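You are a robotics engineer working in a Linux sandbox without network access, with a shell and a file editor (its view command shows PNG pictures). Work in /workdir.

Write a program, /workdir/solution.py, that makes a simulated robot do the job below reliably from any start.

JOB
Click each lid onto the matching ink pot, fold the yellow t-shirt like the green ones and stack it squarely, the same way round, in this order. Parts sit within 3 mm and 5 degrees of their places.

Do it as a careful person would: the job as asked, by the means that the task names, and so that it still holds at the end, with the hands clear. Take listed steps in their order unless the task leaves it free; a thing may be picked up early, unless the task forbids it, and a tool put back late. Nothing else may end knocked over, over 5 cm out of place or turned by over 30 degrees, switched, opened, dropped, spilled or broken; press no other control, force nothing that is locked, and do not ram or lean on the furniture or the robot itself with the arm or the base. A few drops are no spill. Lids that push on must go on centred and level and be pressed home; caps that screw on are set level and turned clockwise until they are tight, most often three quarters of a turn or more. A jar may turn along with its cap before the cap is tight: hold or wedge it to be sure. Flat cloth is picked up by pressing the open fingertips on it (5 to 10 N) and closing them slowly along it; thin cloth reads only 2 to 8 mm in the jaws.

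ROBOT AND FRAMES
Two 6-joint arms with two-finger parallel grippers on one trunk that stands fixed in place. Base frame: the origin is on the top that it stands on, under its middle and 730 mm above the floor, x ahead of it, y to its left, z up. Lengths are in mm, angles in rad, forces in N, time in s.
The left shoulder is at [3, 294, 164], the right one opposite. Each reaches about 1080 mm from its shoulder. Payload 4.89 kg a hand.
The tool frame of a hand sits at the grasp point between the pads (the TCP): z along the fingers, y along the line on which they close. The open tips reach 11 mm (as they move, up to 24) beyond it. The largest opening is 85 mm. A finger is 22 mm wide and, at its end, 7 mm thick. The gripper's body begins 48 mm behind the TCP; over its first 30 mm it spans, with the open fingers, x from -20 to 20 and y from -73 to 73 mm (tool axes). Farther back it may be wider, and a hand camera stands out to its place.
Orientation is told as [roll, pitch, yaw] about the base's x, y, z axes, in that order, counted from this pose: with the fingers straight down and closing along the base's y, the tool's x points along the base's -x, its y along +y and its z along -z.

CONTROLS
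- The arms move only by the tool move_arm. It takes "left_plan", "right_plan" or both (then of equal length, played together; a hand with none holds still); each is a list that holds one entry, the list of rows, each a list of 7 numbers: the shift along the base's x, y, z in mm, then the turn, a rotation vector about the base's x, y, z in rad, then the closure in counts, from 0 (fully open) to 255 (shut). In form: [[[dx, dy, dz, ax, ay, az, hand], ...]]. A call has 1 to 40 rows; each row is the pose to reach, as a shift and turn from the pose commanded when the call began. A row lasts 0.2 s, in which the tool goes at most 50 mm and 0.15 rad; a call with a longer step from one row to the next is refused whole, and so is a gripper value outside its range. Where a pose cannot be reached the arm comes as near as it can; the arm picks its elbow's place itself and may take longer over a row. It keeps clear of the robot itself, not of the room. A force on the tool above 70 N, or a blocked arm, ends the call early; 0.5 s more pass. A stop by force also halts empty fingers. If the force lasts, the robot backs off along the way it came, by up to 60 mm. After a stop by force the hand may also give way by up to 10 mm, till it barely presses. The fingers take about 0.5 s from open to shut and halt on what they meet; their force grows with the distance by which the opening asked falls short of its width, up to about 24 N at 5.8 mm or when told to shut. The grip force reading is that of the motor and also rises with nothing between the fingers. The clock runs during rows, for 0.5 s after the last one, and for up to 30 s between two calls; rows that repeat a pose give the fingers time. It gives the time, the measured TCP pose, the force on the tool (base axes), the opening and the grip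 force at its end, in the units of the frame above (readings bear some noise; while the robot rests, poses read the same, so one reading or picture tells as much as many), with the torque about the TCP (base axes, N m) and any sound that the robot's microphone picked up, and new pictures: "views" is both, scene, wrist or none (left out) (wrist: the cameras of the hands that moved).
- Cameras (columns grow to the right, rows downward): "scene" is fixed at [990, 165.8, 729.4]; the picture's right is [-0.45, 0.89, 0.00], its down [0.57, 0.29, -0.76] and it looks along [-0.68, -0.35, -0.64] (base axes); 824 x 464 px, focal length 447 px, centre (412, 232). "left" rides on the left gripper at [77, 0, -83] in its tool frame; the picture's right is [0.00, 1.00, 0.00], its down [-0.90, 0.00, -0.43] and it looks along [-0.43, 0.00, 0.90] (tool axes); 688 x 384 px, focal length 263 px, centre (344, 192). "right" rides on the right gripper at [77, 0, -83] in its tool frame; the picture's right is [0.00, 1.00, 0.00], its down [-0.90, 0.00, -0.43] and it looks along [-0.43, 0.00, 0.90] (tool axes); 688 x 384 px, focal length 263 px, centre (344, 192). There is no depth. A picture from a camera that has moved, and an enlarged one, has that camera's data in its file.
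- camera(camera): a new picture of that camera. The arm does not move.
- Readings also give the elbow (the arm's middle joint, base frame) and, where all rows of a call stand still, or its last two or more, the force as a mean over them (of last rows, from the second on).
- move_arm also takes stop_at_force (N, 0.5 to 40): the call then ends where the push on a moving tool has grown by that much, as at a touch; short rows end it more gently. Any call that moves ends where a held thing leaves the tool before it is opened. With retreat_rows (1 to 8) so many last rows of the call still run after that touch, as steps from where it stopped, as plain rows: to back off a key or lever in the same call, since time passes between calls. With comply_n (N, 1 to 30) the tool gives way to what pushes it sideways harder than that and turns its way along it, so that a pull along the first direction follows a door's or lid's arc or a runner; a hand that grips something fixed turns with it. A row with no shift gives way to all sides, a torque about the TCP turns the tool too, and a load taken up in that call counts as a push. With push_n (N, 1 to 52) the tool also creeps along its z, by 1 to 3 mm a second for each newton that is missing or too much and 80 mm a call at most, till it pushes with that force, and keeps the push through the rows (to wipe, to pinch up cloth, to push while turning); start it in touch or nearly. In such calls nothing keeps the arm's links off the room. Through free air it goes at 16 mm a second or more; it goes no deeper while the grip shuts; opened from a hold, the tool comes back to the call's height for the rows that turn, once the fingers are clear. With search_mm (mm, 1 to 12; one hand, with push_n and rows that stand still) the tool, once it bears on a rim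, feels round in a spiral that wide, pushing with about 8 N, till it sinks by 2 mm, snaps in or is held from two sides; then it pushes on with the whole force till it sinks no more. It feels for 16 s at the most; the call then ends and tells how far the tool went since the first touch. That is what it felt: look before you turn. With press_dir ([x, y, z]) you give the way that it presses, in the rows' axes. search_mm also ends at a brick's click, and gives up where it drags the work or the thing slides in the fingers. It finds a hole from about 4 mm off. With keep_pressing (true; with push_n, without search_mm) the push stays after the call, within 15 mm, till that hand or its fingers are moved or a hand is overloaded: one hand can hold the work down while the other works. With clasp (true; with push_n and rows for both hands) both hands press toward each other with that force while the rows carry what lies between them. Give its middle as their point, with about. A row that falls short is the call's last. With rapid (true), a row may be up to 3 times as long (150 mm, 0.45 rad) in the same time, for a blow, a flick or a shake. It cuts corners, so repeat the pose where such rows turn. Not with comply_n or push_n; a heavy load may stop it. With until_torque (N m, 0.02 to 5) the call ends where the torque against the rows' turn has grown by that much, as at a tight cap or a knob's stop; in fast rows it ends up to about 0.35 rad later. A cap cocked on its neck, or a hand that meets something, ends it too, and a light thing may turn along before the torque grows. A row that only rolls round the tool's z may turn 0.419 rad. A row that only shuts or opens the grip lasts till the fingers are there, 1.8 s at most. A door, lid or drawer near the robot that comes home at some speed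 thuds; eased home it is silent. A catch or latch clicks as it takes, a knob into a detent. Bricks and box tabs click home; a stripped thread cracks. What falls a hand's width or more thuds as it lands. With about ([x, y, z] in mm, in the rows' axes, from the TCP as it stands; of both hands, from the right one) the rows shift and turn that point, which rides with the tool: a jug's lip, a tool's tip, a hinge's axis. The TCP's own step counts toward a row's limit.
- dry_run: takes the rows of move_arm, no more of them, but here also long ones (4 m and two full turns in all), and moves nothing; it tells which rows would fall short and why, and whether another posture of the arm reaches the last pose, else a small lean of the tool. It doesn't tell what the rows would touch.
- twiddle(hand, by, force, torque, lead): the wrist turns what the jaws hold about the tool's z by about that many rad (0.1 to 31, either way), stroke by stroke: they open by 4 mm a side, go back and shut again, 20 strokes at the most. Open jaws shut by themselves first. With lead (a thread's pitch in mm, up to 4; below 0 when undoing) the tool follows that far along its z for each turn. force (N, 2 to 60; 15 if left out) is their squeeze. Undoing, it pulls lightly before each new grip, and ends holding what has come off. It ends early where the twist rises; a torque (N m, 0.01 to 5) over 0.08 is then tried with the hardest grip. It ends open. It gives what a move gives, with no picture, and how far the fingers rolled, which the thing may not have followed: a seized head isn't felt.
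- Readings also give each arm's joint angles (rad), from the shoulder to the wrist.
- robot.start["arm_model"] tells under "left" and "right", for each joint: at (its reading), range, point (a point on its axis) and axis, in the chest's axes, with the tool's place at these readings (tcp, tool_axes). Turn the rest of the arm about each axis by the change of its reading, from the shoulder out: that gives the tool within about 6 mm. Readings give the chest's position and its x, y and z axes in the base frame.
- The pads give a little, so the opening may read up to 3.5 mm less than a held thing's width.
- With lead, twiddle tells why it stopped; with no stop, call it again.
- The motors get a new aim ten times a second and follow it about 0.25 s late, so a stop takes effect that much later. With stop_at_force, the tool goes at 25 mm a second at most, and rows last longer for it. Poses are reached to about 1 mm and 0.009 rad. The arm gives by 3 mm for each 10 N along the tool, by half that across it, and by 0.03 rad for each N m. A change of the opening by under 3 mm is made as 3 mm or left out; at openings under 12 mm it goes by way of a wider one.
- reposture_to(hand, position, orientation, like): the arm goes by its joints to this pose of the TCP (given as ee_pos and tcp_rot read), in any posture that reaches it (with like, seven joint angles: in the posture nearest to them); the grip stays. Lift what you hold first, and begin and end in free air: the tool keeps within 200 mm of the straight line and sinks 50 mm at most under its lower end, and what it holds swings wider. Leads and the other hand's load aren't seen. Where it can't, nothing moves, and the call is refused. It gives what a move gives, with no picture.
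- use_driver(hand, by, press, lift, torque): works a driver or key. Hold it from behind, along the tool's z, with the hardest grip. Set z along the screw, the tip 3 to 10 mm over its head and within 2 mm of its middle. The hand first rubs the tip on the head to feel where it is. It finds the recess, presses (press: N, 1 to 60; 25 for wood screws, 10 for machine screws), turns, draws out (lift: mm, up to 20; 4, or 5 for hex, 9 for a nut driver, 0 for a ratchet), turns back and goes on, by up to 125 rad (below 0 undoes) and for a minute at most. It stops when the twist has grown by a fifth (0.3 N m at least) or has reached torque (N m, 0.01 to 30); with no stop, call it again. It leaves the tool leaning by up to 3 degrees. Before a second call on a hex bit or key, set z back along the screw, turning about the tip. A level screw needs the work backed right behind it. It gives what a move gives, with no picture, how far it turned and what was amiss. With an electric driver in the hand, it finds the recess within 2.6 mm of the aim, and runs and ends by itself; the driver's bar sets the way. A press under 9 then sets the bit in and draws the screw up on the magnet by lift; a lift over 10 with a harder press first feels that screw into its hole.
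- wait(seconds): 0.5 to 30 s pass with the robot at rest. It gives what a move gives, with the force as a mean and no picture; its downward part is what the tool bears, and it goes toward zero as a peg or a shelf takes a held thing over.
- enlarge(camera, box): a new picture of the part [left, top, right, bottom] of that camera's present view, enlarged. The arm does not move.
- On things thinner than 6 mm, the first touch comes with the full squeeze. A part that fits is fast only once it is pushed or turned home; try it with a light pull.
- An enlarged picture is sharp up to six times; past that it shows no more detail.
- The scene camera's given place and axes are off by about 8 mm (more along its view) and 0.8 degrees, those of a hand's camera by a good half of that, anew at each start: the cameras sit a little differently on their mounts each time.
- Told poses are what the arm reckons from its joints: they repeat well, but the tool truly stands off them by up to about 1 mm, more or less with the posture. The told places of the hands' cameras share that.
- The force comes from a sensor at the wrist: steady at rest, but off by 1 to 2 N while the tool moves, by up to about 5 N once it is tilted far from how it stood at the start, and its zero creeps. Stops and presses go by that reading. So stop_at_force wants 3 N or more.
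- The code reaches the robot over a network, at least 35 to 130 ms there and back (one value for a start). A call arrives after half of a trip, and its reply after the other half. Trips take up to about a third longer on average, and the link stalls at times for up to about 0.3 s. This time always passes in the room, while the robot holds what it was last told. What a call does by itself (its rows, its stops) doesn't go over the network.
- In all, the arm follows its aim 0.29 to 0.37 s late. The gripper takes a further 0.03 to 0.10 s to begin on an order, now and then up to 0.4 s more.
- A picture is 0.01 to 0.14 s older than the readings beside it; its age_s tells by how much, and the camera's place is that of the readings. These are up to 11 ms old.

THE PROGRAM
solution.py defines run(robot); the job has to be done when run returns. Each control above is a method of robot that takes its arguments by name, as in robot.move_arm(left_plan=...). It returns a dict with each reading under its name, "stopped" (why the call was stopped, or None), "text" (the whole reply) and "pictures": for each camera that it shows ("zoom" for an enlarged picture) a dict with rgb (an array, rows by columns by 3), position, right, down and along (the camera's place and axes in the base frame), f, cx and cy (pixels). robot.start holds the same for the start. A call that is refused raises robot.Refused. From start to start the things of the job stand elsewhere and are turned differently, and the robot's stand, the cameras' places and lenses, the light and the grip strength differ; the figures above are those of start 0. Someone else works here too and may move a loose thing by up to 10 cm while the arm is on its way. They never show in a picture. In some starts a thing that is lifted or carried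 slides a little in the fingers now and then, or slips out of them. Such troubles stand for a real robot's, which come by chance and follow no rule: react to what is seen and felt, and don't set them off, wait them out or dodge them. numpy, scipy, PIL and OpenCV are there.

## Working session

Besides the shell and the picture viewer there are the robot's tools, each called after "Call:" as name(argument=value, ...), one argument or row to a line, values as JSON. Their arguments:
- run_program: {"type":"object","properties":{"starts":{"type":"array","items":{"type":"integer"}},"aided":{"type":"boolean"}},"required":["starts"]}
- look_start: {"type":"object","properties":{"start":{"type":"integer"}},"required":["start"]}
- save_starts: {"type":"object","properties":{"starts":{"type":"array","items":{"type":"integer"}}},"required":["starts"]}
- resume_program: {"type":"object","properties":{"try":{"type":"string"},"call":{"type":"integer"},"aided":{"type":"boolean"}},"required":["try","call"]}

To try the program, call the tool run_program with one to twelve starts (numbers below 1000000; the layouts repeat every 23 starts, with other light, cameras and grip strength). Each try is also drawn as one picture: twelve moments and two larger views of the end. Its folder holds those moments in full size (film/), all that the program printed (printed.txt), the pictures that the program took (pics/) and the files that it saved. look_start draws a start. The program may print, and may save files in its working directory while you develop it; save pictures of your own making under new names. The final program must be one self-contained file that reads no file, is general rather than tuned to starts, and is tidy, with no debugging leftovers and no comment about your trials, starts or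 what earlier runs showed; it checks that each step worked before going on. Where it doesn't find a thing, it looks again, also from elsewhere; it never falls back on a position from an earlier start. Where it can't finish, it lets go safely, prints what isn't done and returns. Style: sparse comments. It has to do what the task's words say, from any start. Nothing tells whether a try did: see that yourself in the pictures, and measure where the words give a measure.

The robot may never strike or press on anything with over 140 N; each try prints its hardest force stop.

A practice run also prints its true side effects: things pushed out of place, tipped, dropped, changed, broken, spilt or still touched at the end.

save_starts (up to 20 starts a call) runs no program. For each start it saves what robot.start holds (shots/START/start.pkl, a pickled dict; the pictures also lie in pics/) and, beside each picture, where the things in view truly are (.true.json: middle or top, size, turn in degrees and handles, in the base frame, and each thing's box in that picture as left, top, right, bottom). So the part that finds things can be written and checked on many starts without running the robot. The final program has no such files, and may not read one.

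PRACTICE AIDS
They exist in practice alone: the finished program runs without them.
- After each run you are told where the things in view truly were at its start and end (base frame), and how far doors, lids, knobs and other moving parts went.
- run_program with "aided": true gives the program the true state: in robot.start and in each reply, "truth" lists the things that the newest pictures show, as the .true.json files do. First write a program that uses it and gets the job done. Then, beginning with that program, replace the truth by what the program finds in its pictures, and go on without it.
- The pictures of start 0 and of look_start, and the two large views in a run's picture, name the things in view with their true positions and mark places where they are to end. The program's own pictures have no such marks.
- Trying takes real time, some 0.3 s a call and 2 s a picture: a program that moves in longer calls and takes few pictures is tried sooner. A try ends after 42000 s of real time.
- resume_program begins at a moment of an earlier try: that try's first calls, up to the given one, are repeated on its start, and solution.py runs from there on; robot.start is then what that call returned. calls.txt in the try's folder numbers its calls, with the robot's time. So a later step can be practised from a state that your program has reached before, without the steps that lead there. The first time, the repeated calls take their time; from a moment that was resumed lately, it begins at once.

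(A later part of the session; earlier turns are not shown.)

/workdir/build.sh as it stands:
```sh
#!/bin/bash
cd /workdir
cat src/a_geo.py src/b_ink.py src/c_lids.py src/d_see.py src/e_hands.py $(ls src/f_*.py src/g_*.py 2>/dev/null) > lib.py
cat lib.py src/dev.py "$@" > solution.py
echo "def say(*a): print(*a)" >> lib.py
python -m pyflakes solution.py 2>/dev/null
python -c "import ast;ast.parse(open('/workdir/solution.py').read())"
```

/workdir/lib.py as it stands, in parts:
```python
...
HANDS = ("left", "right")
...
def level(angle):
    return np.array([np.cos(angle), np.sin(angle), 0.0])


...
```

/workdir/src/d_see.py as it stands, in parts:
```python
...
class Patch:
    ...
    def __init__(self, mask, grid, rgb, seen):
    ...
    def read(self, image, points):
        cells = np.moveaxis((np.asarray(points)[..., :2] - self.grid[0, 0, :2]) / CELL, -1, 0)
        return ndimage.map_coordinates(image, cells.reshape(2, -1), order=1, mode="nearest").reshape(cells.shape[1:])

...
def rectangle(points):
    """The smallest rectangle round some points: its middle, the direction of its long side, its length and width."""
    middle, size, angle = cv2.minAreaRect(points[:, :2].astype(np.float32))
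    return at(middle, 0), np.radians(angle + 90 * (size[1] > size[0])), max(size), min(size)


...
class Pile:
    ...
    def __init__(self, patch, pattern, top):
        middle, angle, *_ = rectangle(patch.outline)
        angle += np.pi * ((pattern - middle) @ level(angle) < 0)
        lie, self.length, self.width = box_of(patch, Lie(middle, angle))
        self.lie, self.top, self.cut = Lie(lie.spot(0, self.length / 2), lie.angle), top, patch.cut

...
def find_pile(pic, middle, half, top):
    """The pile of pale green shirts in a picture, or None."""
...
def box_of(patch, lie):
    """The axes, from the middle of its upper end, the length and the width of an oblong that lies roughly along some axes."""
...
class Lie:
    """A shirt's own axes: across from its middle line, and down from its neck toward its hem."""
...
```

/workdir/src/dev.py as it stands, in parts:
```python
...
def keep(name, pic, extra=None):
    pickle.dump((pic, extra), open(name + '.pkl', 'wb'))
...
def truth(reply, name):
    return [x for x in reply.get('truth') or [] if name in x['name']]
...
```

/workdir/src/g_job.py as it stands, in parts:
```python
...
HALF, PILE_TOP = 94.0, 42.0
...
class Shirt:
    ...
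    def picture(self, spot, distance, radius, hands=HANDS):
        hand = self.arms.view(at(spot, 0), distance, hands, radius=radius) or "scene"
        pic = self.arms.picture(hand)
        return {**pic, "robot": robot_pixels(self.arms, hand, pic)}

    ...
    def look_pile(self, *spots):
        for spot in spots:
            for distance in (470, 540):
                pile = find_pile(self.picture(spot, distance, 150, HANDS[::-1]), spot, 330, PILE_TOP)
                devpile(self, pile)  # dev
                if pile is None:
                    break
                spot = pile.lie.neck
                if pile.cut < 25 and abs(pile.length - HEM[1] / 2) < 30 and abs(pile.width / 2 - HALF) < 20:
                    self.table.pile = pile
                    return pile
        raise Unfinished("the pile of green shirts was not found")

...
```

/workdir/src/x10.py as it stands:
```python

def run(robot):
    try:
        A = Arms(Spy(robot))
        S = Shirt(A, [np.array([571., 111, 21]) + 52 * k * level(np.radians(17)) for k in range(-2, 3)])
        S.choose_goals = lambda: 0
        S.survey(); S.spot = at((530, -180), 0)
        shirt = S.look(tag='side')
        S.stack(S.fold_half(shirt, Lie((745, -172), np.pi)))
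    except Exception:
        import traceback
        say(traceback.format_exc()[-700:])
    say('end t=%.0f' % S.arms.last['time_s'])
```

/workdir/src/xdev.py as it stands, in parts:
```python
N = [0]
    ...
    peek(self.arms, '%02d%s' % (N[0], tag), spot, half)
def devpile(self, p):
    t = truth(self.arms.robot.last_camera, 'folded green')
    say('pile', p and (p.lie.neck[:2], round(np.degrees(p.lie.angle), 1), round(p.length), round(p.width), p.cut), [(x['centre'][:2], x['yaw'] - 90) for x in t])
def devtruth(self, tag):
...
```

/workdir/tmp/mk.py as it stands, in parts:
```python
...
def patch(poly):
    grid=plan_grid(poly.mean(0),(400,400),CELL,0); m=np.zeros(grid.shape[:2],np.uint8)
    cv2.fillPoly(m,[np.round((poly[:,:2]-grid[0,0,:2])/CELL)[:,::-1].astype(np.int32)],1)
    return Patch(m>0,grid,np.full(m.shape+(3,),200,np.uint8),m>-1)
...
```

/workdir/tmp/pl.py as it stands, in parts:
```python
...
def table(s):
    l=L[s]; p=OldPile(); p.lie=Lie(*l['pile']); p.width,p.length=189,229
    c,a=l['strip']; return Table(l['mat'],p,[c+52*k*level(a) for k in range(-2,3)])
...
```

```bash
cd /workdir && cat src/a_geo.py
```

```text
import re
from functools import partial

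import cv2
import numpy as np
from scipy import ndimage
from scipy.optimize import least_squares, linear_sum_assignment
from scipy.spatial.transform import Rotation
from scipy.stats import theilslopes

HANDS = ("left", "right")
OTHER = {"left": "right", "right": "left"}
Z = np.array([0.0, 0.0, 1.0])
DOWN = np.diag([-1.0, 1.0, -1.0])
CAM_AT = np.array([77.0, 0.0, -83.0])
CAM_TILT = 0.4435


class Unfinished(Exception):
    pass


# ---------------------------------------------------------------- geometry

def norm(v):
    return np.linalg.norm(v, axis=-1)


def dot(a, b):
    return (a * b).sum(-1)


def unit(v):
    v = np.asarray(v, float)
    return v / np.maximum(norm(v), 1e-9)[..., None]


def wrap(a, period=2 * np.pi):
    return (a + period / 2) % period - period / 2


def at(p, z):
    return np.array([p[0], p[1], z], float)


def heading(v):
    return float(np.arctan2(v[1], v[0]))


def level(angle):
    return np.array([np.cos(angle), np.sin(angle), 0.0])


def turn(v):
    return Rotation.from_rotvec(v).as_matrix()


def rotvec(m):
    return Rotation.from_matrix(m).as_rotvec()


def tool(yaw=0.0, pitch=0.0, roll=0.0):
    return Rotation.from_euler("xyz", [roll, pitch, yaw]).as_matrix() @ DOWN


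def lean(r, toward, angle):
    """The tool tipped so that its fingers point more toward a level direction."""
    return turn(unit(np.cross(at(toward, 0), Z)) * angle) @ r


def tip_to(normal):
    """The smallest rotation that takes the vertical to a direction."""
    x, y, z = normal
    return np.array([[1 - x * x / (1 + z), -x * y / (1 + z), x], [-x * y / (1 + z), 1 - y * y / (1 + z), y], [-x, -y, z]])


def counts(width):
    return float(np.clip(255 * (1 - width / 85.0), 0, 255))


def project(pic, points):
    d = np.asarray(points, float) - pic["position"]
    u = np.stack([d @ pic["right"], d @ pic["down"]], -1) / np.maximum(d @ pic["along"], 1e-3)[..., None]
    return pic["f"] * u * (1 + pic["bend"] * np.minimum(dot(u, u), 3))[..., None] + [pic["cx"], pic["cy"]]


def on_plane(pic, pixels, z):
    u = seen = (np.asarray(pixels, float) - [pic["cx"], pic["cy"]]) / pic["f"]
    for _ in range(3):
        u = seen / (1 + pic["bend"] * np.minimum(dot(u, u), 3))[..., None]
    d = pic["along"] + u[..., :1] * pic["right"] + u[..., 1:] * pic["down"]
    return pic["position"] + d * (z - pic["position"][2]) / np.minimum(d[..., 2:], -1e-6)


def corrected(pic, error):
    """A picture's camera data, put right for how the camera sits on its mount and for its lens."""
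    axes = np.stack([pic["right"], pic["down"], pic["along"]], 1)
    right, down, along = (axes @ turn(error[3:6])).T
    return {**pic, "position": pic["position"] + axes @ error[:3], "right": right, "down": down, "along": along,
            "f": pic["f"] * (1 + error[6]), "bend": pic.get("bend", 0.0) + error[7]}


# ---------------------------------------------------------------- the arms' shape

UPPER, FORE, OFFSET, WRIST, FLANGE = 425.0, 392.2, 134.0, 100.0, 242.0
BASES = {"left": np.array([60.0, 420.0, 164.0]), "right": np.array([60.0, -420.0, 164.0])}
SIDE = {"left": -1.0, "right": 1.0}
LIMITS = np.array([[-2.92, -1.6, 0.2, -1.1, 0.3, -2.98], [2.92, 1.9, 2.8, 4.7, 2.85, 2.98]])
# base, shoulder, upper arm, elbow, forearm, three wrist links, knuckles, camera, fingers
RADII = np.array([66.0, 62, 52, 58, 42, 44, 42, 46, 34, 24, 18])
MAST = (np.array([[0, 0, 0], [0, 0, 0], [-60, 0, 75]], float), np.array([[0, 0, 1200], [0, 0, 45], [35, 0, 75]], float),
        np.array([18.0, 42, 32]))
PARKING = (-2.8, -2.1, -1.4, -0.7, 0.0, 0.7)
MAST_ROOM = np.array([15.0, 15, 30, 18, 18, 15, 15, 15, 15, 15])[:, None]


def joints(hand, p, r):
    """Joint angles for tool poses; NaN where a pose is out of reach."""
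    side, z = SIDE[hand], r[..., 2]
    w = p - FLANGE * z - BASES[hand]
    with np.errstate(invalid="ignore"):
        base = wrap(np.arctan2(w[..., 1], w[..., 0]) - side * np.arcsin(OFFSET / norm(w[..., :2])))
        out = np.stack([np.cos(base), np.sin(base), 0 * base], -1)
        across = np.cross(Z, out)
        link = unit(np.cross(z, across))
        u, v = dot(w - WRIST * link, out), w[..., 2] - WRIST * link[..., 2]
        elbow = np.arccos((u * u + v * v - UPPER ** 2 - FORE ** 2) / (2 * UPPER * FORE))
        shoulder = np.arctan2(u, v) - np.arctan2(FORE * np.sin(elbow), UPPER + FORE * np.cos(elbow))
        bend = 1.8 + wrap(shoulder + elbow - np.arctan2(dot(link, out), link[..., 2]) + np.pi / 2 - 1.8)
        swing = np.arccos(np.clip(side * dot(z, across), -1, 1))
    roll = np.arctan2(dot(link, r[..., 1]), -dot(link, r[..., 0]))
    return np.stack([side * base, shoulder, elbow, bend, swing, side * roll], -1)


def limbs(hand, q):
    """For rows of joint angles: the TCP, the tool axes and the arm as capsules (ends, ends, radii)."""
    side = SIDE[hand]
    base, shoulder, elbow, bend, swing, roll = np.atleast_2d(q).T[..., None]
    out = np.concatenate([np.cos(base), side * np.sin(base), 0 * base], -1)
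    n = side * np.cross(Z, out)

    def aim(angle):
        return np.sin(angle) * out + np.cos(angle) * Z

    foot = BASES[hand] + 0 * out
    knee = foot + UPPER * aim(shoulder)
    wrist = knee + FORE * aim(shoulder + elbow)
    link = aim(shoulder + elbow - bend + np.pi / 2)
    z = np.cos(swing) * n + np.sin(swing) * side * np.cross(n, link)
    x = -np.cos(roll) * link - side * np.sin(roll) * np.cross(z, link)
    y = np.cross(z, x)
    centre = wrist + OFFSET * n + WRIST * link
    p = centre + FLANGE * z
    ends = [(foot - 150 * Z, foot + 15 * Z), (foot + 40 * n, foot + 160 * n), (foot + 138 * n, knee + 138 * n),
            (knee + 20 * n, knee + 150 * n), (knee + 7 * n, wrist + 7 * n), (wrist - 10 * n, wrist + 130 * n),
            (wrist + OFFSET * n - 15 * link, centre), (centre - 20 * z, p - 110 * z),
            (p - 35 * y - 70 * z, p + 35 * y - 70 * z), (p - 50 * x - 100 * z, p + 80 * x - 100 * z),
            (p - 50 * z, p + 5 * z)]
    first, second = (np.stack(e, 1) for e in zip(*ends))
    return p, np.stack([x, y, z], -1), (first, second, RADII)


def part(capsules, which):
    return capsules[0][..., which, :], capsules[1][..., which, :], capsules[2][which]


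def gaps(first, second):
    """Distances between the surfaces of every capsule of one set and every capsule of another."""
    a, b = (e[..., :, None, :] for e in first[:2])
    c, d = (e[..., None, :, :] for e in second[:2])
    u, v, w = b - a, d - c, a - c
    uu, vv, uv, uw, vw = dot(u, u), dot(v, v), dot(u, v), dot(u, w), dot(v, w)
    s = np.clip((uv * vw - vv * uw) / (uu * vv - uv ** 2 + 1e-6), 0, 1)
    t = np.clip((uv * s + vw) / vv, 0, 1)
    s = np.clip((uv * t - uw) / uu, 0, 1)
    return norm(w + s[..., None] * u - t[..., None] * v) - first[2][:, None] - second[2]


def lowest(body):
    return np.minimum(body[0], body[1])[:, 3:, 2] - RADII[3:]


def room(hand, q, other=None, floor=None):
    """Spare clearance of each row of joint angles, in mm; below zero the posture is not to be used."""
    q = np.atleast_2d(q)
    body = limbs(hand, q)[2]
    fixed = part(limbs(OTHER[hand], np.zeros(6))[2], [0])
    spare = [300 * np.minimum(q - LIMITS[0], LIMITS[1] - q),
             gaps(part(body, slice(7, None)), part(body, slice(0, 3))) - 50,
             gaps(part(body, [8, 9]), part(body, [4])) - [[42], [15]],
             gaps(part(body, [4, 5, 6]), part(body, [0, 1])) - 42,
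             gaps(part(body, slice(1, None)), MAST) - MAST_ROOM,
             gaps(part(body, slice(1, None)), fixed if other is None else limbs(OTHER[hand], other)[2]) - 24]
    spare.append(lowest(body)[:, :-1] - 8 if floor is None else lowest(body) - floor)
    spare.append(UPPER * np.sin(q[:, 1]) + FORE * np.sin(q[:, 1] + q[:, 2])
                 + WRIST * np.cos(q[:, 1] + q[:, 2] - q[:, 3]) - 60)
    return np.nan_to_num(np.min([s.reshape(len(q), -1).min(1) for s in spare], 0), nan=-999.0)


def parked(angle):
    return np.array([angle, -0.35, 1.2, 0.85, np.pi / 2, 0.0])


def between(first, second, step=45.0, spin=0.14):
    """Poses along the straight way from one pose to another, without the first."""
    (p0, r0), (p1, r1) = first, second
    w = rotvec(r1 @ r0.T)
    n = int(np.ceil(max(norm(p1 - p0) / step, norm(w) / spin, 1)))
    f = np.arange(1, n + 1)[:, None] / n
    return p0 + f * (p1 - p0), turn(f * w) @ r0


def free_way(hand, start, goal, other):
    """Poses that lead from start to goal clear of the robot and above the things on the table, or None."""
    q0, q1 = joints(hand, *start), joints(hand, *goal)
    ends = np.array([q0, q1])
    if np.isnan(q1).any():
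        return None
    if np.isnan(q0).any():
        return between(start, goal)
    floor = min(lowest(limbs(hand, ends)[2]).min() - 25, 130)
    need = min(room(hand, ends, other).min() - 3, 8)

    def clear(q):
        return np.abs(np.diff(q, axis=0)).max() < 0.2 and room(hand, q, other, floor).min() >= need

    def line(a, b):
        return np.linspace(a, b, int(np.abs(b - a).max() / 0.025) + 2)

    ways = [np.vstack([q0, joints(hand, *between(start, goal, 10.0, 0.03))]), line(q0, q1)]
    q = next((w for w in ways if clear(w)), None)
    rng = np.random.default_rng(0)
    for spread in np.linspace(0.1, 0.9, 12):
        if q is not None:
            break
        middle = (q0 + q1) / 2
        via = middle + (parked(0) - middle) * rng.random((150, 1)) * [0, 1, 1, 1, 1, 0] + rng.normal(0, spread, (150, 6))
        via = via[room(hand, via, other, floor) > need]
        via = via[np.argsort(norm(via - q0) + norm(via - q1))][:30]
        leave = [v for v in via if clear(line(q0, v))][:8]
        enter = [v for v in via if clear(line(v, q1))][:8]
        pairs = sorted(((a, b) for a in leave for b in enter),
                       key=lambda ab: norm(ab[0] - q0) + norm(ab[1] - ab[0]) + norm(q1 - ab[1]))
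        q = next((np.vstack([line(q0, a), line(a, b), line(b, q1)]) for a, b in pairs if clear(line(a, b))), None)
    if q is None:
        return None
    p, r, _ = limbs(hand, q)
    rows = [0]
    for i in range(2, len(q)):
        if norm(p[i] - p[rows[-1]]) > 47 or norm(rotvec(r[i] @ r[rows[-1]].T)) > 0.142:
            rows.append(i - 1)
    rows = rows[1:] + [len(q) - 1]
    return p[rows], r[rows]


# ---------------------------------------------------------------- moving and looking

class Arms:
    def __init__(self, robot):
        self.robot, self.last = robot, robot.start
        self.grip = {h: counts(self.width(h)) for h in HANDS}
        self.aim = {h: self.pose(h) for h in HANDS}
        self.mount = {camera: np.zeros(8) for camera in (*HANDS, "scene")}
        self.short, self.refused, self.sounds = False, [], []

    def pos(self, hand):
        return np.array(self.last[hand + "_ee_pos"], float)

    def rot(self, hand):
        return tool(*self.last[hand + "_tcp_rot"][::-1])

    def pose(self, hand):
        return self.pos(hand), self.rot(hand)

    def angles(self, hand):
        return np.delete(self.last[hand + "_joint angles"], 2)

    def width(self, hand):
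        return self.last[hand + "_grip_width"]

    def force(self, hand):
        return np.array(self.last[hand + "_force"], float)

    def heard(self, sound):
        return any(sound in line for line in self.sounds)

    def rows(self, hand, path):
        p0, r0 = self.aim[hand]
        return [[[*map(float, p - p0), *map(float, rotvec(r @ r0.T)), float(g)] for p, r, g in path]]

    def possible(self, paths):
        """Whether the arms can follow some rows from where they stand; a posture that they can't take is noted."""
        text = self.robot.dry_run(**{hand + "_plan": self.rows(hand, path) for hand, path in paths.items()})["text"]
        short = re.findall(r"(left|right) hand would fall short: row (\d+)", text)
        short and say('dry', text[:330])  # dev
        self.refused += [(hand, np.nan_to_num(joints(hand, *paths[hand][int(row) - 1][:2]))) for hand, row in short]
        return not short

    def follow(self, paths, **options):
        """Plays one (position, axes, grip) a row for each hand named; true if all rows were played."""
        n = max(len(path) for path in paths.values())
        for first in range(0, n, 40):
            plans = {}
            for hand, path in paths.items():
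                path = (list(path) + [path[-1]] * (n - len(path)))[first:first + 40]
                plans[hand + "_plan"] = self.rows(hand, path)
                *self.aim[hand], self.grip[hand] = path[-1]
            self.last = self.robot.move_arm(**plans, **options)
            self.short = "out of reach" in self.last["text"]
            self.sounds += [line for line in self.last["text"].splitlines() if line.startswith("heard")]
            ended = self.short or bool(self.last["stopped"])
            for hand in paths:
                if f"{hand} hand out of reach" in self.last["text"]:
                    self.refused.append((hand, np.nan_to_num(joints(hand, *self.aim[hand]))))
                p, r = self.pose(hand)
                force = self.force(hand)
                if ended or "push_n" in options or norm(p - self.aim[hand][0]) > 4 + 0.5 * norm(force):
                    self.aim[hand] = (p - 0.2 * force - 0.15 * (force @ r[:, 2]) * r[:, 2], r)
            if ended:
                return False
        return True

    def route(self, goals, step=45.0, spin=0.14):
        """Rows for straight moves in step; goals maps a hand to a list of (position, axes, grip), None keeping one."""
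        paths = {h: [] for h in goals}
        now = {h: (*self.aim[h], self.grip[h]) for h in goals}
        for k in range(max(len(way) for way in goals.values())):
            legs = {}
            for h, way in goals.items():
                goal = (*way[min(k, len(way) - 1)], None, None)
                legs[h] = [now[h][i] if goal[i] is None else goal[i] for i in range(3)]
            n = max(len(between(now[h][:2], legs[h][:2], step, spin)[0]) for h in goals)
            for h, (p, r, g) in legs.items():
                p0, r0, _ = now[h]
                w = rotvec(r @ r0.T)
                paths[h] += [(p0 + (p - p0) * i / n, turn(w * i / n) @ r0, g) for i in range(1, n + 1)]
                now[h] = (p, r, g)
        return paths

    def go(self, hand, *way, step=45.0, **options):
        return self.follow(self.route({hand: way}, step), **options)

    def travel(self, hand, p, r, grip=None):
        """Goes through free air, parking the other arm where it is in the way."""
        other = OTHER[hand]
        for _ in range(3):
            way = None
            if room(hand, joints(hand, p, r), self.angles(other))[0] > -8:
                way = free_way(hand, self.aim[hand], (p, r), self.angles(other))
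            if way is None:
                self.make_way(hand, joints(hand, p, r)[None])
                way = free_way(hand, self.aim[hand], (p, r), self.angles(other))
            if way is None:
                return False
            if self.follow({hand: [(*pose, self.grip[hand] if grip is None else grip) for pose in zip(*way)]}):
                return True
            if not self.short:
                return False
            self.go(hand, (self.pos(hand) + 50 * Z,))
        return False

    def travel_both(self, goals):
        """Brings the hands to their (position, axes, grip), at once where their ways stay apart."""
        if len(goals) == 2:
            ways = {h: free_way(h, self.aim[h], goal[:2], None) for h, goal in goals.items()}
            if all(way is not None for way in ways.values()):
                n = max(len(way[0]) for way in ways.values())
                q = {h: joints(h, *way)[np.minimum(np.arange(n), len(way[0]) - 1)] for h, way in ways.items()}
                apart = gaps(limbs("left", q["left"])[2], limbs("right", q["right"])[2]).min((1, 2))
                if apart.min() > min(60, apart[0] - 5, apart[-1] - 5) and self.follow(
                        {h: [(*pose, self.grip[h] if goals[h][2] is None else goals[h][2]) for pose in zip(*way)]
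                         for h, way in ways.items()}):
                    return True
        order = sorted(goals, key=lambda h: -room(h, joints(h, *goals[h][:2]), self.angles(OTHER[h]))[0])
        for hand in order * 2:
            if norm(self.aim[hand][0] - goals[hand][0]) > 3 or norm(rotvec(self.aim[hand][1] @ goals[hand][1].T)) > 0.03 or goals[hand][2] not in (None, self.grip[hand]):
                if not self.travel(hand, *goals[hand]):
                    return False
        return True

    def make_way(self, hand, q):
        """Parks the other arm where it leaves most room for these postures."""
        other = OTHER[hand]
        now = self.angles(other)

        def merit(angle):
            return min(room(hand, q, parked(angle)).min(), 40) - 3 * abs(angle - now[0])

        for angle in sorted(PARKING, key=merit, reverse=True)[:3]:
            p, r, _ = limbs(other, parked(angle))
            way = free_way(other, self.aim[other], (p[0], r[0]), self.angles(hand))
            if way is not None:
                return self.follow({other: [(*pose, self.grip[other]) for pose in zip(*way)]})
        return False

    def rate(self, hand, p, r, targets=None):
        """Costs of choices, each a row of poses, with the other arm where it stands or parked.

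        With targets, the hand's camera has to see the first of them from the first pose, and should see the rest."""
        q = joints(hand, p, np.broadcast_to(r, p.shape + (3,)))
        costs = np.full((1 + len(PARKING), len(q)), np.inf)
        fit = room(hand, q.reshape(-1, 6)).reshape(len(q), -1).min(1) > -6
        if not fit.any():
            return costs[0], costs[0]
        q = q[fit]
        if targets is not None:
            tcp, axes, body = limbs(hand, q[:, 0])
            ends = np.atleast_2d(targets) + 40 * Z
            sight = (*np.broadcast_arrays((tcp + axes @ CAM_AT)[:, None], ends), np.full(len(ends), 25.0))
            own = np.minimum(gaps(sight, part(body, slice(0, 6))).min(2), gaps(sight, MAST).min(2))
        for k, other in enumerate([self.angles(OTHER[hand])] + [parked(a) for a in PARKING]):
            spare = room(hand, q.reshape(-1, 6), other).reshape(len(q), -1).min(1)
            cost = 0.4 * (k > 0)
            if targets is not None:
                clear = np.minimum(own, gaps(sight, limbs(OTHER[hand], other)[2]).min(2))
                spare = np.minimum(spare, clear[:, 0])
                cost = cost + 12 * np.clip(-clear / 25, 0, 1).mean(1)
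            costs[k, fit] = np.where(spare > -6, (np.maximum(20 - spare, 0) / 12) ** 2, np.inf) + cost
        costs[:, fit] += 0.06 * np.abs(q[:, 0] - self.angles(hand)).sum(1)
        for angles in (angles for which, angles in self.refused if which == hand):
            costs[:, fit] += 5 * np.exp(-(norm(q - angles).min(1) / 0.25) ** 2)
        return costs.min(0), costs.argmin(0)

    def enter(self, hand, p, r, parking, grip=None):
        """Goes to a pose that rate() has approved, the other arm parked as it asked."""
        goals = {hand: (p, r, grip)}
        if parking:
            spot, axes, _ = limbs(OTHER[hand], parked(PARKING[parking - 1]))
            goals = {OTHER[hand]: (spot[0], axes[0], None), **goals}
        return self.travel_both(goals)

    def view(self, target, distance, hands=HANDS, slant=0.0, side=0.0, spin=None, radius=0.0):
        """Aims a hand's camera at a target, if it can from straight above or at a slant; gives the hand or None.

        With a radius, so much around the target is kept clear of the arms and of the opened fingers."""
        tips = [tip_to(Z * np.cos(slant) + level(side) * np.sin(slant))]
        tips += [tip_to(Z * np.cos(a) + level(b) * np.sin(a)) for a in (0.25, 0.5, 0.75) for b in np.arange(8) * np.pi / 4]
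        yaws = np.arange(12) * np.pi / 6
        r = np.array([tip @ tool(yaw, CAM_TILT - 0.15 * (radius > 0)) for tip in tips for yaw in yaws])
        back = np.repeat([tip[:, 2] for tip in tips], len(yaws), 0)
        p = target + distance * back - r @ CAM_AT
        wish = 4 * norm(back - back[0]) + (0 if spin is None else 0.7 * np.tile(np.abs(wrap(yaws - spin)), len(tips)))
        targets = [target] + [target + radius * level(a) for a in yaws if radius]
        choices = []
        for rank, hand in enumerate(hands):
            cost, parking = self.rate(hand, p[:, None], r[:, None], targets)
            cost = cost + wish + 0.5 * rank
            choices += [(cost[i], hand, i, parking[i]) for i in np.argsort(cost)[:3] if np.isfinite(cost[i])]
        for _, hand, i, parking in sorted(choices):
            if self.enter(hand, p[i], r[i], parking, 0.0 if radius else None):
                return hand
        return None

    def picture(self, camera, box=None):
        if box is None:
            pic = self.robot.camera(camera=camera)["pictures"][camera]
        else:
            pic = self.robot.enlarge(camera=camera, box=[int(v) for v in box])["pictures"]["zoom"]
        return corrected(pic, self.mount[camera])

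    def close_up(self, hand, target, half):
        """An enlarged picture of what lies within some mm of a point."""
        p, r = self.pose(hand)
        lens = {"position": p + r @ CAM_AT, "right": r[:, 1], "along": r @ [-np.sin(CAM_TILT), 0, np.cos(CAM_TILT)],
                "down": r @ [-np.cos(CAM_TILT), 0, -np.sin(CAM_TILT)], "f": 263.0, "cx": 344.0, "cy": 192.0}
        lens = corrected(lens, self.mount[hand])
        size = np.clip(263 * half / max((target - lens["position"]) @ lens["along"], 50), 32, 192) * np.array([688 / 384, 1])
        middle = np.clip(project(lens, target), size, [688, 384] - size)
        return self.picture(hand, np.round([*(middle - size), *(middle + size)]))
```

```bash
cd /workdir && ls -la runs/034_start25; cut -c1-250 runs/034_start25/log.txt | tail -40; echo; cut -c1-200 runs/034_start25/calls.txt | tail -40; cat src/dev.py
```

```text
total 4668
drwxr-xr-x   2 agent agent    4096 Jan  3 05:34 .
drwxr-xr-x 142 agent agent    4096 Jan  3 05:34 ..
-rw-r--r--   1 agent agent    1755 Jan  1  1970 calls.txt
-rw-r--r--   1 agent agent 1867647 Jan  1  1970 film.png
-rw-r--r--   1 agent agent    2339 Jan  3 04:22 log.txt
-rw-r--r--   1 agent agent       0 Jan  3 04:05 printed.txt
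-rw-r--r--   1 agent agent  113517 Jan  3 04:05 solution.py
-rw-r--r--   1 agent agent 1057818 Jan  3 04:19 v_01side.pkl
-rw-r--r--   1 agent agent 1057818 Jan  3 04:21 v_03half.pkl
-rw-r--r--   1 agent agent  657226 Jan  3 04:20 z_02halfway.png
[809] table [ 528.3 -405.5    0. ] -85.76360559463501 463.32318115234375 262.76153564453125 135.38076782226562 150.38076782226562
[812] pile None []
[816] pile None []
[819] pile (array([ 611.9, -574.9]), np.float64(3.3), 218, 184, np.float64(34.0)) [([611.0, -579.0], 3.0), ([612.0, -584.0], 0.0)]
[821] pile (array([ 612.5, -576.8]), np.float64(2.9), 221, 183, np.float64(0.0)) [([611.0, -579.0], 3.0), ([612.0, -584.0], 0.0)]
[824] look 1 side t=174 0.0 {'top_z': 36.0, 'own_corners': [[319.0, -256.0, 11.0], [334.0, -98.0, 24.0], [644.0, -177.0, 16.0], [639.0, -130.0, 28.0]], 'lies_open': 0.55, 'neck': [738.0, -174.0, 2.0]}
[824] strip 444.09985681335365 193.27698972744093 {1: np.float64(438.985711969262), -1: np.float64(432.91862918830833)}
[825] ready 1.853707864707356
[871] pinch {'right': (array([ 1. ,  0. , -0.3,  1. ]), array([ 342.8, -263.8,    3.5]), 4.8), 'left': (array([0. , 0.3, 0.6, 1. ]), array([ 343.5, -108.5,    4.2]), 4.0)} []
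[910] move True {'right': (array([ 524.3, -252.6,  148.8]), 4.0, array([ 1. , -0.2,  0. ])), 'left': (array([ 523.8, -101.9,  149.9]), 3.6, array([-0.9, -1.6,  2.5]))} []
[947] move True {'right': (array([ 707.2, -246.8,   27.2]), 4.0, array([ 1.4, -0.1, -0.2])), 'left': (array([703.6, -96.6,  28.6]), 3.6, array([-0.6, -1.4,  3.5]))} []
[971] look 3 half t=209 0.0 {'top_z': 54.0, 'own_corners': [[735.0, -232.0, 12.0], [712.0, -86.0, 21.0], [645.0, -177.0, 15.0], [639.0, -131.0, 22.0]], 'lies_open': 0.27, 'neck': [738.0, -174.0, 2.0]}
[971] bundle 228.95978486210115 192.26687535535754
[974] pile (array([ 615. , -576.3]), np.float64(2.9), 220, 182, np.float64(0.0)) [([611.0, -579.0], 3.0), ([612.0, -584.0], 0.0)]
[981] moves 5.924323991029069 (array([0., 0., 0.]), array([ -9. , 179.8,   0. ]))
[997] shove right True [ -9.  179.8   0. ] [ 0.2 -0.9  0.1] []
[1001] pile (array([ 605. , -397.3]), np.float64(90.2), 213, 220, np.float64(0.0)) [([602.0, -399.0], 3.0), ([603.0, -402.0], 0.0)]
[1001] ready inf
[1001] Traceback (most recent call last):
  File "solution.py", line 2135, in run
    S.stack(S.fold_half(shirt, Lie((745, -172), np.pi)))
    ~~~~~~~^^^^^^^^^^^^^^^^^^^^^^^^^^^^^^^^^^^^^^^^^^^^^
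  File "solution.py", line 2030, in stack
    raise Unfinished('both hands cannot reach the pile')
<run_path>.Unfinished: both hands cannot reach the pile

[1001] end t=233

54 144.3 s move_arm
55 153.2 s move_arm
56 157.1 s move_arm
57 157.2 s camera
58 157.2 s camera
59 159.1 s move_arm
60 159.1 s camera
61 161.9 s move_arm
62 162.0 s camera
63 165.6 s move_arm
64 165.7 s camera
65 168.9 s move_arm
66 169.0 s camera
67 171.0 s move_arm
68 171.1 s camera
69 174.2 s move_arm
70 174.3 s camera
71 183.7 s move_arm
72 185.3 s move_arm
73 185.4 s dry_run
74 186.7 s move_arm
75 189.5 s move_arm
76 192.6 s move_arm
77 192.6 s camera
78 192.7 s enlarge
79 195.6 s move_arm
80 197.6 s move_arm
81 206.6 s move_arm
82 209.4 s move_arm
83 209.5 s camera
84 212.7 s move_arm
85 212.7 s camera
86 223.1 s move_arm
87 223.1 s dry_run
88 224.8 s move_arm
89 226.2 s move_arm
90 229.1 s move_arm
91 230.9 s move_arm
92 233.3 s move_arm
93 233.3 s camera


import time, pickle, os
T0 = time.time()
LOG = open('log.txt', 'w')
def say(*a):
    print('[%.0f]' % (time.time() - T0), *a, file=LOG, flush=True)
def keep(name, pic, extra=None):
    pickle.dump((pic, extra), open(name + '.pkl', 'wb'))
def snap(name, pic):
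    return
    cv2.imwrite(name + '.png', pic['rgb'][..., ::-1])
def truth(reply, name):
    return [x for x in reply.get('truth') or [] if name in x['name']]
def start_no():
    return int(os.getcwd().split('start')[-1].split('_')[0])
def odd(r):
    return [l[:150] for l in r['text'].split('\n') if not any(k in l for k in ('_ee_pos', '_rot', '_force', '_torque', '_width', 'joint angles', 'joints allow', 'elbow:', 'chest', 'time_s', 'mean force'))]
np.set_printoptions(precision=1, suppress=True, linewidth=200)
def _truth(self, name):
    r = self.robot.camera(camera='scene') if self.robot.start.get('truth') else {}
    t = truth(r, name)
    return t[0] if t else None
def _err(self, colour, top, normal):
    t = _truth(self, colour + ' pot lid')
    return t and (top - 5.5 * normal - t['centre'], t['tilt'])
def _perr(self, k, rim):
    t = _truth(self, 'ink pot strip')
    return t and (rim - t['centre'] - 52 * (k - 2) * level(np.radians(t['yaw'] - 90)), t['tilt'])
Arms.err, Arms.perr = _err, _perr
def snap2(name, pic):
    cv2.imwrite(name + '.png', pic['rgb'][..., ::-1])
def ytruth(A, tag=''):
    r = A.robot.camera(camera='scene')
    snap2('s_' + tag, r['pictures']['scene'])
    t = truth(r, 'yellow')
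    if t:
        t = t[0]
        say('truth', tag, 't=%.0f' % A.last['time_s'], {k: v for k, v in t.items() if k in ('own_corners', 'lies_open', 'neck', 'top_z', 'size', 'yaw')})
        return t
def look(A, tag, spot, distance=570, hands=HANDS, z=5.0, radius=230):
    hand = A.view(at(spot, 0), distance, hands, radius=radius)
    r = A.robot.camera(camera=hand)
    pic = corrected(r['pictures'][hand], A.mount[hand])
    pic['robot'] = robot_pixels(A, hand, pic)
    t = truth(r, 'yellow')
    keep('v_' + tag, pic, t)
    say('look', tag, hand, 't=%.0f' % A.last['time_s'], t and {k: v for k, v in t[0].items() if k in ('own_corners', 'lies_open', 'neck', 'top_z')})
    return find_shirt(pic, spot, z=z), t and t[0]
def peek(A, tag, spot, half=260):
    pic = A.robot.camera(camera='scene')['pictures']['scene']
    pic = corrected(pic, np.zeros(8)); spot = np.array(spot, float)
    size = np.clip(pic['f'] * half / ((spot - pic['position']) @ pic['along']), 40, 230) * np.array([824 / 464, 1])
    m = np.clip(project(pic, spot), size, [824, 464] - size)
    snap2('z_' + tag, A.robot.enlarge(camera='scene', box=[int(v) for v in (*(m - size), *(m + size))])['pictures']['zoom'])
```

```bash
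cd /workdir && cat src/d_see.py; cat tmp/lg.sh
```

```text
# ---------------------------------------------------------------- seeing cloth

CELL = 2.0


class Patch:
    """A region of the table, as a mask over a level grid."""

    def __init__(self, mask, grid, rgb, seen):
        self.mask, self.grid, self.rgb = mask, grid, rgb
        self.cut = CELL * (ndimage.binary_dilation(mask) & ~mask & ~ndimage.binary_erosion(seen)).sum()
        self.points = grid[mask]
        self.area = len(self.points) * CELL ** 2
        self.middle = self.points.mean(0)
        cells = max(cv2.findContours(mask.astype(np.uint8), cv2.RETR_EXTERNAL, cv2.CHAIN_APPROX_NONE)[0], key=len)[:, 0]
        self.outline = grid[cells[:, 1], cells[:, 0]]
        self.depths = CELL * (ndimage.distance_transform_edt(mask) - ndimage.distance_transform_edt(~mask))

    def read(self, image, points):
        cells = np.moveaxis((np.asarray(points)[..., :2] - self.grid[0, 0, :2]) / CELL, -1, 0)
        return ndimage.map_coordinates(image, cells.reshape(2, -1), order=1, mode="nearest").reshape(cells.shape[1:])

    def depth(self, points):
        """How far points lie inside the outline."""
        return self.read(self.depths, points)

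    def tips(self, radius=36.0):
        """The corners and lobes of the outline, as (tip, outward direction, how far it stands out)."""
        near = norm(self.outline[:, None] - self.points[None, ::3]) < radius
        inward = (near @ self.points[::3]) / near.sum(1)[:, None] - self.outline
        sharp = ndimage.gaussian_filter1d(0.5 - near.sum(1) * 3 * CELL ** 2 / (np.pi * radius ** 2), 2, mode="wrap")
        peaks = np.flatnonzero((sharp == ndimage.maximum_filter1d(sharp, 25, mode="wrap")) & (sharp > 0.09))
        return [(self.outline[k], -unit(inward[k]), sharp[k]) for k in peaks]


def blob(mask, seed, size=3):
    """The part of a mask that hangs together with a cell, without threads and holes."""
    labels = ndimage.label(cv2.morphologyEx(mask.astype(np.uint8), cv2.MORPH_OPEN, np.ones((size, size))))[0]
    return ndimage.binary_fill_holes((labels == labels[seed]) & (labels > 0))


def from_above(pic, middle, half, z):
    """A picture laid on a level grid: the grid, its colours, their logarithms, and where it is seen."""
    grid = plan_grid(middle, (half, half), CELL, z)
    pixels = project(pic, grid)
    rgb = sample(pic["rgb"], pixels)
    logs = np.moveaxis(np.log(cv2.GaussianBlur(rgb.astype(np.float32), None, 0.7) + 8), -1, 0)
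    seen = inside(pic, pixels, 1)
    if "robot" in pic:
        seen &= sample(pic["robot"], pixels) == 0
    return grid, rgb, logs, seen


def find_shirt(pic, middle, half=480, z=5.0):
    """The yellow shirt in a picture, or None."""
    grid, rgb, (r, g, b), seen = from_above(pic, middle, half, z)
    glare = np.minimum(0.56 + (rgb @ [0, 1, -0.78] - 116) / 70, 0.9)
    yellow = np.where(rgb[..., 0] > 246, glare, g - b - 1.2 * np.abs(r - g - 0.15)) * seen
    broad = cv2.GaussianBlur(np.clip(yellow, 0.25, 1), None, 9)
    seed = np.unravel_index(broad.argmax(), broad.shape)
    if broad[seed] < 0.5:
        return None
    mask = yellow > 0.66 * np.median(yellow[broad > 0.85 * broad[seed]])
    mask = blob(cv2.morphologyEx(mask.astype(np.uint8), cv2.MORPH_CLOSE, np.ones((3, 3))), seed)
    return Patch(mask, grid, rgb, seen) if mask.sum() * CELL ** 2 > 12000 else None


def rectangle(points):
    """The smallest rectangle round some points: its middle, the direction of its long side, its length and width."""
    middle, size, angle = cv2.minAreaRect(points[:, :2].astype(np.float32))
    return at(middle, 0), np.radians(angle + 90 * (size[1] > size[0])), max(size), min(size)


def find_mat(pic, middle=(480, -230), half=560):
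    """The green cutting mat in a picture, or None."""
    grid, rgb, (r, g, b), seen = from_above(pic, middle, half, 0.0)
    green = cv2.medianBlur(np.minimum(g - r, 3 * (g - b) + 0.3).astype(np.float32), 5) * seen
    broad = cv2.GaussianBlur(np.clip(green, 0, 1), None, 25)
    seed = np.unravel_index(broad.argmax(), broad.shape)
    mask = blob(green > 0.55 * broad[seed], seed, 7)
    return Patch(mask, grid, rgb, seen) if broad[seed] > 0.2 and mask.sum() * CELL ** 2 > 90000 else None


def find_edges(pic, axes, near):
    """The far edges of the mat, which is about so far ahead along some axes, and of the table: their axes and distances."""
    best = (-1.0,)
    for skew in np.arange(-0.05, 0.051, 0.005):
        lie = Lie(axes.spot(0, near), axes.angle + skew)
        across, ahead = np.meshgrid(np.arange(-250, 251, 4.0), np.arange(-45, 126, 1.0))
        pixels = project(pic, lie.spot(across, ahead))
        seen = inside(pic, pixels, 2) & (sample(pic["robot"], pixels) == 0)
        change = ndimage.gaussian_filter(np.log(sample(pic["rgb"], pixels) + 8.0), (1.5, 3, 0), (1, 0, 0))
        mat, step = ((np.minimum(x, 0.05) * seen).sum(1) / np.maximum(seen.sum(1), 30)
                     for x in (np.maximum(change[..., 0] - change[..., 1], 0), norm(change)))
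        k = mat[:90].argmax()
        j = k + 11 + step[k + 11:k + 75].argmax()
        best = max(best, (mat[k] + step[j], lie.angle, near + ahead[k, 0], near + ahead[j, 0]))
    return best[1:]


class Pile:
    """The folded shirts: their axes, from their middle toward their fold, and their size."""

    def __init__(self, patch, pattern, top):
        middle, angle, *_ = rectangle(patch.outline)
        angle += np.pi * ((pattern - middle) @ level(angle) < 0)
        lie, self.length, self.width = box_of(patch, Lie(middle, angle))
        self.lie, self.top, self.cut = Lie(lie.spot(0, self.length / 2), lie.angle), top, patch.cut

    def distance(self, points):
        u, v = (np.abs(x) - size / 2 for x, size in zip(self.lie.local(points), (self.width, self.length)))
        return np.hypot(np.maximum(u, 0), np.maximum(v, 0)) + np.minimum(np.maximum(u, v), 0)


def find_pile(pic, middle, half, top):
    """The pile of pale green shirts in a picture, or None."""
    grid, rgb, (r, g, b), seen = from_above(pic, middle, half, top)
    green = cv2.medianBlur(g - r, 3)
    usable = seen & (cv2.medianBlur(g - b, 5) > 0)
    broad = cv2.GaussianBlur(((green > 0) & (green < 0.26) & usable).astype(np.float32), None, 18)
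    own = np.median(green[broad > 0.85 * broad.max()])
    pale = (green > own - 0.17) & (green < own + 0.12) & usable
    mask = blob(pale, np.unravel_index((broad * pale).argmax(), broad.shape), 7)
    if broad.max() < 0.6 or not 15000 < mask.sum() * CELL ** 2 < 60000:
        return None
    hull = cv2.fillConvexPoly(np.zeros(mask.shape, np.uint8), cv2.convexHull(np.argwhere(mask)[:, ::-1]), 1) > 0
    pattern = ndimage.binary_erosion(hull, iterations=6) & (green > own + 0.08)
    return Pile(Patch(hull, grid, rgb, seen), at(grid[pattern if pattern.any() else hull].mean(0), 0), top)


def extent(values, where, at_about):
    """The least and the greatest of the values that lie nearest to some line."""
    off = np.abs(where - at_about)
    near = values[off < off.min() + 3]
    return near.min(), near.max()


def centred(cells, lie, rows):
    """Axes turned and shifted onto the middle line of some rows of cells, and the width of these."""
    across, down = lie.local(cells)
    sides = np.array([extent(across, down, row) for row in rows])
    slope, offset, *_ = theilslopes(sides.mean(1), rows, method="joint")
    return Lie(lie.spot(offset, 0.0), lie.angle + np.arctan(slope)), np.median(np.diff(sides)) + CELL


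def box_of(patch, lie):
    """The axes, from the middle of its upper end, the length and the width of an oblong that lies roughly along some axes."""
    cells = patch.points * [1, 1, 0]
    for _ in range(2):
        down = lie.local(cells)[1]
        lie, width = centred(cells, lie, np.linspace(down.min() + 45, down.max() - 35, 12))
    across, down = lie.local(patch.outline * [1, 1, 0])
    upper = down[np.abs(across) < 60].min() - CELL / 2
    lower = np.median(down[(np.abs(across) < 70) & (down > down.max() - 40)]) + CELL / 2
    return Lie(lie.spot(0, upper), lie.angle), lower - upper, width


SHAPE = np.array([(44, -8), (130, 32), (228, 115), (180, 185), (158, 172), (160, 435)], float)
CUFF, HEM = SHAPE[2], SHAPE[5]
NECK = np.array([(0, 13), (24, 10), (48, -8), (62, 3), (130, 36)], float)


class Lie:
    """A shirt's own axes: across from its middle line, and down from its neck toward its hem."""

    def __init__(self, neck, angle):
        self.neck, self.angle, self.down, self.left = at(neck, 0), angle, level(angle), level(angle + np.pi / 2)

    def spot(self, across, down):
        return self.neck + np.multiply.outer(across, self.left) + np.multiply.outer(down, self.down)

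    def local(self, points):
        return (points - self.neck) @ self.left, (points - self.neck) @ self.down


def neck_of(cells, lie):
    """Where the line of neck and shoulders fits the upper edge of some cells, across and down, and how much of it is missing."""
    across, down = lie.local(cells)
    columns = np.arange(-170, 171, 4.0)
    edge = np.array([extent(down, across, u)[0] for u in columns])
    fits = []
    for middle in range(-50, 51, 2):
        near = np.abs(columns - middle) < 116
        rest = edge[near] - np.interp(np.abs(columns[near] - middle), *NECK.T)
        rest -= np.clip(np.polyfit(columns[near], rest, 1)[0], -0.1, 0.1) * (columns[near] - middle)
        top = np.median(rest)
        fits.append((np.abs(rest - top).mean(), middle, top, np.percentile(rest - top, 95)))
    return min(fits)[1:]


class Body:
    """The lower end of the shirt, found as a U in its outline, and the marks that can be told from it."""

    def __init__(self, shirt):
        across, up = np.meshgrid(np.arange(-196, 197, 4.0), np.arange(-36, 181, 4.0))
        depth = np.minimum(HEM[0] - 3 - np.abs(across), up)
        inner, outer = (depth > 2) & (depth < 30), depth < -6
        template = (inner / inner.sum() - outer / outer.sum()).astype(np.float32)
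        x, y = np.meshgrid(np.arange(-360, 361, 4.0), np.arange(-360, 361, 4.0))
        self.fit = -1.0
        for angle in np.arange(90) * np.pi / 45:
            grid = Lie(shirt.middle, angle).spot(x, -y)
            match = cv2.matchTemplate((shirt.depth(grid) > 0).astype(np.float32), template, cv2.TM_CCORR)
            row, column = np.unravel_index(match.argmax(), match.shape)
            if match[row, column] > self.fit:
                self.fit, lie = match[row, column], Lie(grid[row + 9, column + 49] - HEM[1] * level(angle), angle)
        edge, cells = shirt.outline * [1, 1, 0], shirt.points * [1, 1, 0]
        self.hidden, self.flat = np.inf, False
        if self.fit > 0.8:
            lie = centred(cells, lie, np.linspace(235, 385, 10))[0]
            across, down = lie.local(cells)
            lie = Lie(lie.spot(0, np.median([extent(down, across, u)[1] for u in range(-125, 126, 50)]) - HEM[1]), lie.angle)
            middle, top, rough = neck_of(cells, lie)
            self.hidden, self.flat = max(top, 0) + rough, top < 32 and rough < 17
            if self.flat:
                neck = lie.spot(middle, top)
                lie = Lie(neck, heading(lie.spot(0, HEM[1]) - neck))
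        across, down = lie.local(edge)
        self.hem = {s: edge[np.argmax(s * across + down - 999 * (s * across > HEM[0] + 30))] for s in (1, -1)}
        self.cuff = {s: edge[np.argmax(s * across - 0.25 * down - 999 * (down > 260))] for s in (1, -1)}
        self.lie, self.shirt, self.span = lie, shirt, (self.cuff[1] - self.cuff[-1]) @ lie.left
        r, g, b = np.log(shirt.rgb[shirt.depths > 8] + 8.0).T
        self.print = CELL ** 2 * ((g - r > np.median(g - r) + 0.14) & (r < np.median(r) - 0.1)).sum()


FINGER = np.array([(215, 228), (254, 228), (254, 275), (225, 358), (180, 384), (0, 384), (0, 365), (40, 332), (125, 315), (170, 270)])


def robot_pixels(arms, camera, pic):
    """The pixels of a camera's whole picture that show the robot."""
    mask = np.zeros(pic["rgb"].shape[:2], np.uint8)
    if camera in HANDS:
        cv2.fillPoly(mask, [FINGER.astype(np.int32), ([688, 0] + [-1, 1] * FINGER).astype(np.int32)], 1)
    bodies = [part(limbs(h, arms.angles(h))[2], slice(0, 7 if h == camera else None)) for h in HANDS]
    for first, second, radii in [(a[0], b[0], r) for a, b, r in bodies] + [MAST]:
        for a, b, radius in zip(first, second, radii):
            for centre in np.linspace(a, b, int(norm(b - a) / 15) + 2):
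                ray = unit(centre - pic["position"])
                u = unit(np.cross(ray, pic["right"] + 0.3 * pic["down"]))
                rim = centre + 1.1 * radius * np.array([np.cos(t) * u + np.sin(t) * np.cross(ray, u) for t in np.arange(10) * np.pi / 5])
                if ((rim - pic["position"]) @ pic["along"]).min() > 15:
                    cv2.fillConvexPoly(mask, project(pic, rim).astype(np.int32), 1)
    return mask
#!/bin/bash
# lg.sh RUN "pattern" [width]
for d in /workdir/runs/$1_start*; do echo "== ${d##*start}: $(grep -E "$2" $d/log.txt | sed -E "s/^\[[0-9]+\] //; s/array|np.float64//g; s/\(\(\[[^]]*\]\), \(\[[^]]*\]\),//g; s/(\.[0-9][0-9])[0-9]+/\1/g; s/[][{}'()]//g; s/ +/ /g; s/left:|right://g" | tr '\n' ';' | cut -c1-${3:-400})"; done
```

```bash
cd /workdir && python - <<'E'
import re
p='src/d_see.py'; s=open(p).read()
s=s.replace('''    def __init__(self, patch, pattern, top):
        middle, angle, *_ = rectangle(patch.outline)
        angle += np.pi * ((pattern - middle) @ level(angle) < 0)
        lie, self.length, self.width = box_of(patch, Lie(middle, angle))''','''    def __init__(self, patch, pattern, top, before):
        middle, angle, *_ = rectangle(patch.outline)
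        angle += np.pi * ((pattern - middle) @ level(angle) < 0)
        lie, self.length, self.width = box_of(patch, Lie(middle, before.lie.angle if before else angle))''')
s=s.replace('def find_pile(pic, middle, half, top):','def find_pile(pic, middle, half, top, before=None):').replace('.mean(0), 0), top)','.mean(0), 0), top, before)')
open(p,'w').write(s)
p='src/g_job.py'; s=open(p).read()
s=s.replace('''                pile = find_pile(self.picture(spot, distance, 150, HANDS[::-1]), spot, 330, PILE_TOP)
                devpile(self, pile)  # dev''','''                pic = self.picture(spot, distance, 150, HANDS[::-1])
                pile = find_pile(pic, spot, 330, PILE_TOP, self.table.pile)
                devpile(self, pile, pic)  # dev''')
open(p,'w').write(s)
p='src/xdev.py'; s=open(p).read()
s=s.replace('''def devpile(self, p):
    t = truth(self.arms.robot.last_camera, 'folded green')
''','''def devpile(self, p, pic):
    t = truth(self.arms.robot.last_camera, 'folded green')
    N[0] += 1
    keep('p_%02d' % N[0], pic, t)
''')
open(p,'w').write(s)
E
./build.sh src/xdev.py src/x10.py
```

```text
(no output)
```

Call:
resume_program(
  try="034_start25",
  call=57,
  aided=true,
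)

```text
start 25: the program ran to its end; ended at 313 s after 69 calls; force stops 0; side effects: none; picture: runs/035_start25/film.png
truly, at the start (base frame, mm): ink pot strip middle [571.0, 111.0, 21.0], turned 107.0 degrees; green pot lid middle [486.0, 173.0, 11.0], turned 107.0 degrees; blue pot lid middle [697.0, 220.0, 11.0], turned -17.0 degrees; red pot lid middle [426.0, 154.0, 11.0], turned 107.0 degrees; purple pot lid middle [607.0, 210.0, 11.0], turned 107.0 degrees; black pot lid middle [547.0, 191.0, 11.0], turned 107.0 degrees; yellow t-shirt middle [323.0, -590.0, 33.0], its own corners (two of the hem, then the upper outer ends) [[276.0, -573.0, 1.0], [342.0, -577.0, 1.0], [409.0, -574.0, 1.0], [258.0, -628.0, 1.0]], the middle of its top edge [367.0, -587.0, 39.0], 18% lying open; inking mat middle [559.0, 151.0, 3.0], turned 107.0 degrees; folded green t-shirt middle [611.0, -579.0, 31.0], turned 93.0 degrees; folded green t-shirt middle [612.0, -584.0, 10.0], turned 90.0 degrees
truly, at the end (base frame, mm): ink pot strip middle [571.0, 111.0, 21.0], turned 107.0 degrees; green pot lid middle [486.0, 173.0, 11.0], turned 107.0 degrees; blue pot lid middle [697.0, 220.0, 11.0], turned -17.0 degrees; red pot lid middle [426.0, 154.0, 11.0], turned 107.0 degrees; purple pot lid middle [607.0, 210.0, 11.0], turned 107.0 degrees; black pot lid middle [547.0, 191.0, 11.0], turned 107.0 degrees; yellow t-shirt middle [631.0, -195.0, 11.0], its own corners (two of the hem, then the upper outer ends) [[744.0, -252.0, 5.0], [707.0, -91.0, 25.0], [654.0, -192.0, 15.0], [644.0, -147.0, 22.0]], the middle of its top edge [744.0, -176.0, 2.0], 30% lying open; folded green t-shirt middle [609.0, -561.0, 31.0], turned 93.0 degrees; folded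 green t-shirt middle [607.0, -565.0, 10.0], turned 92.0 degrees
```

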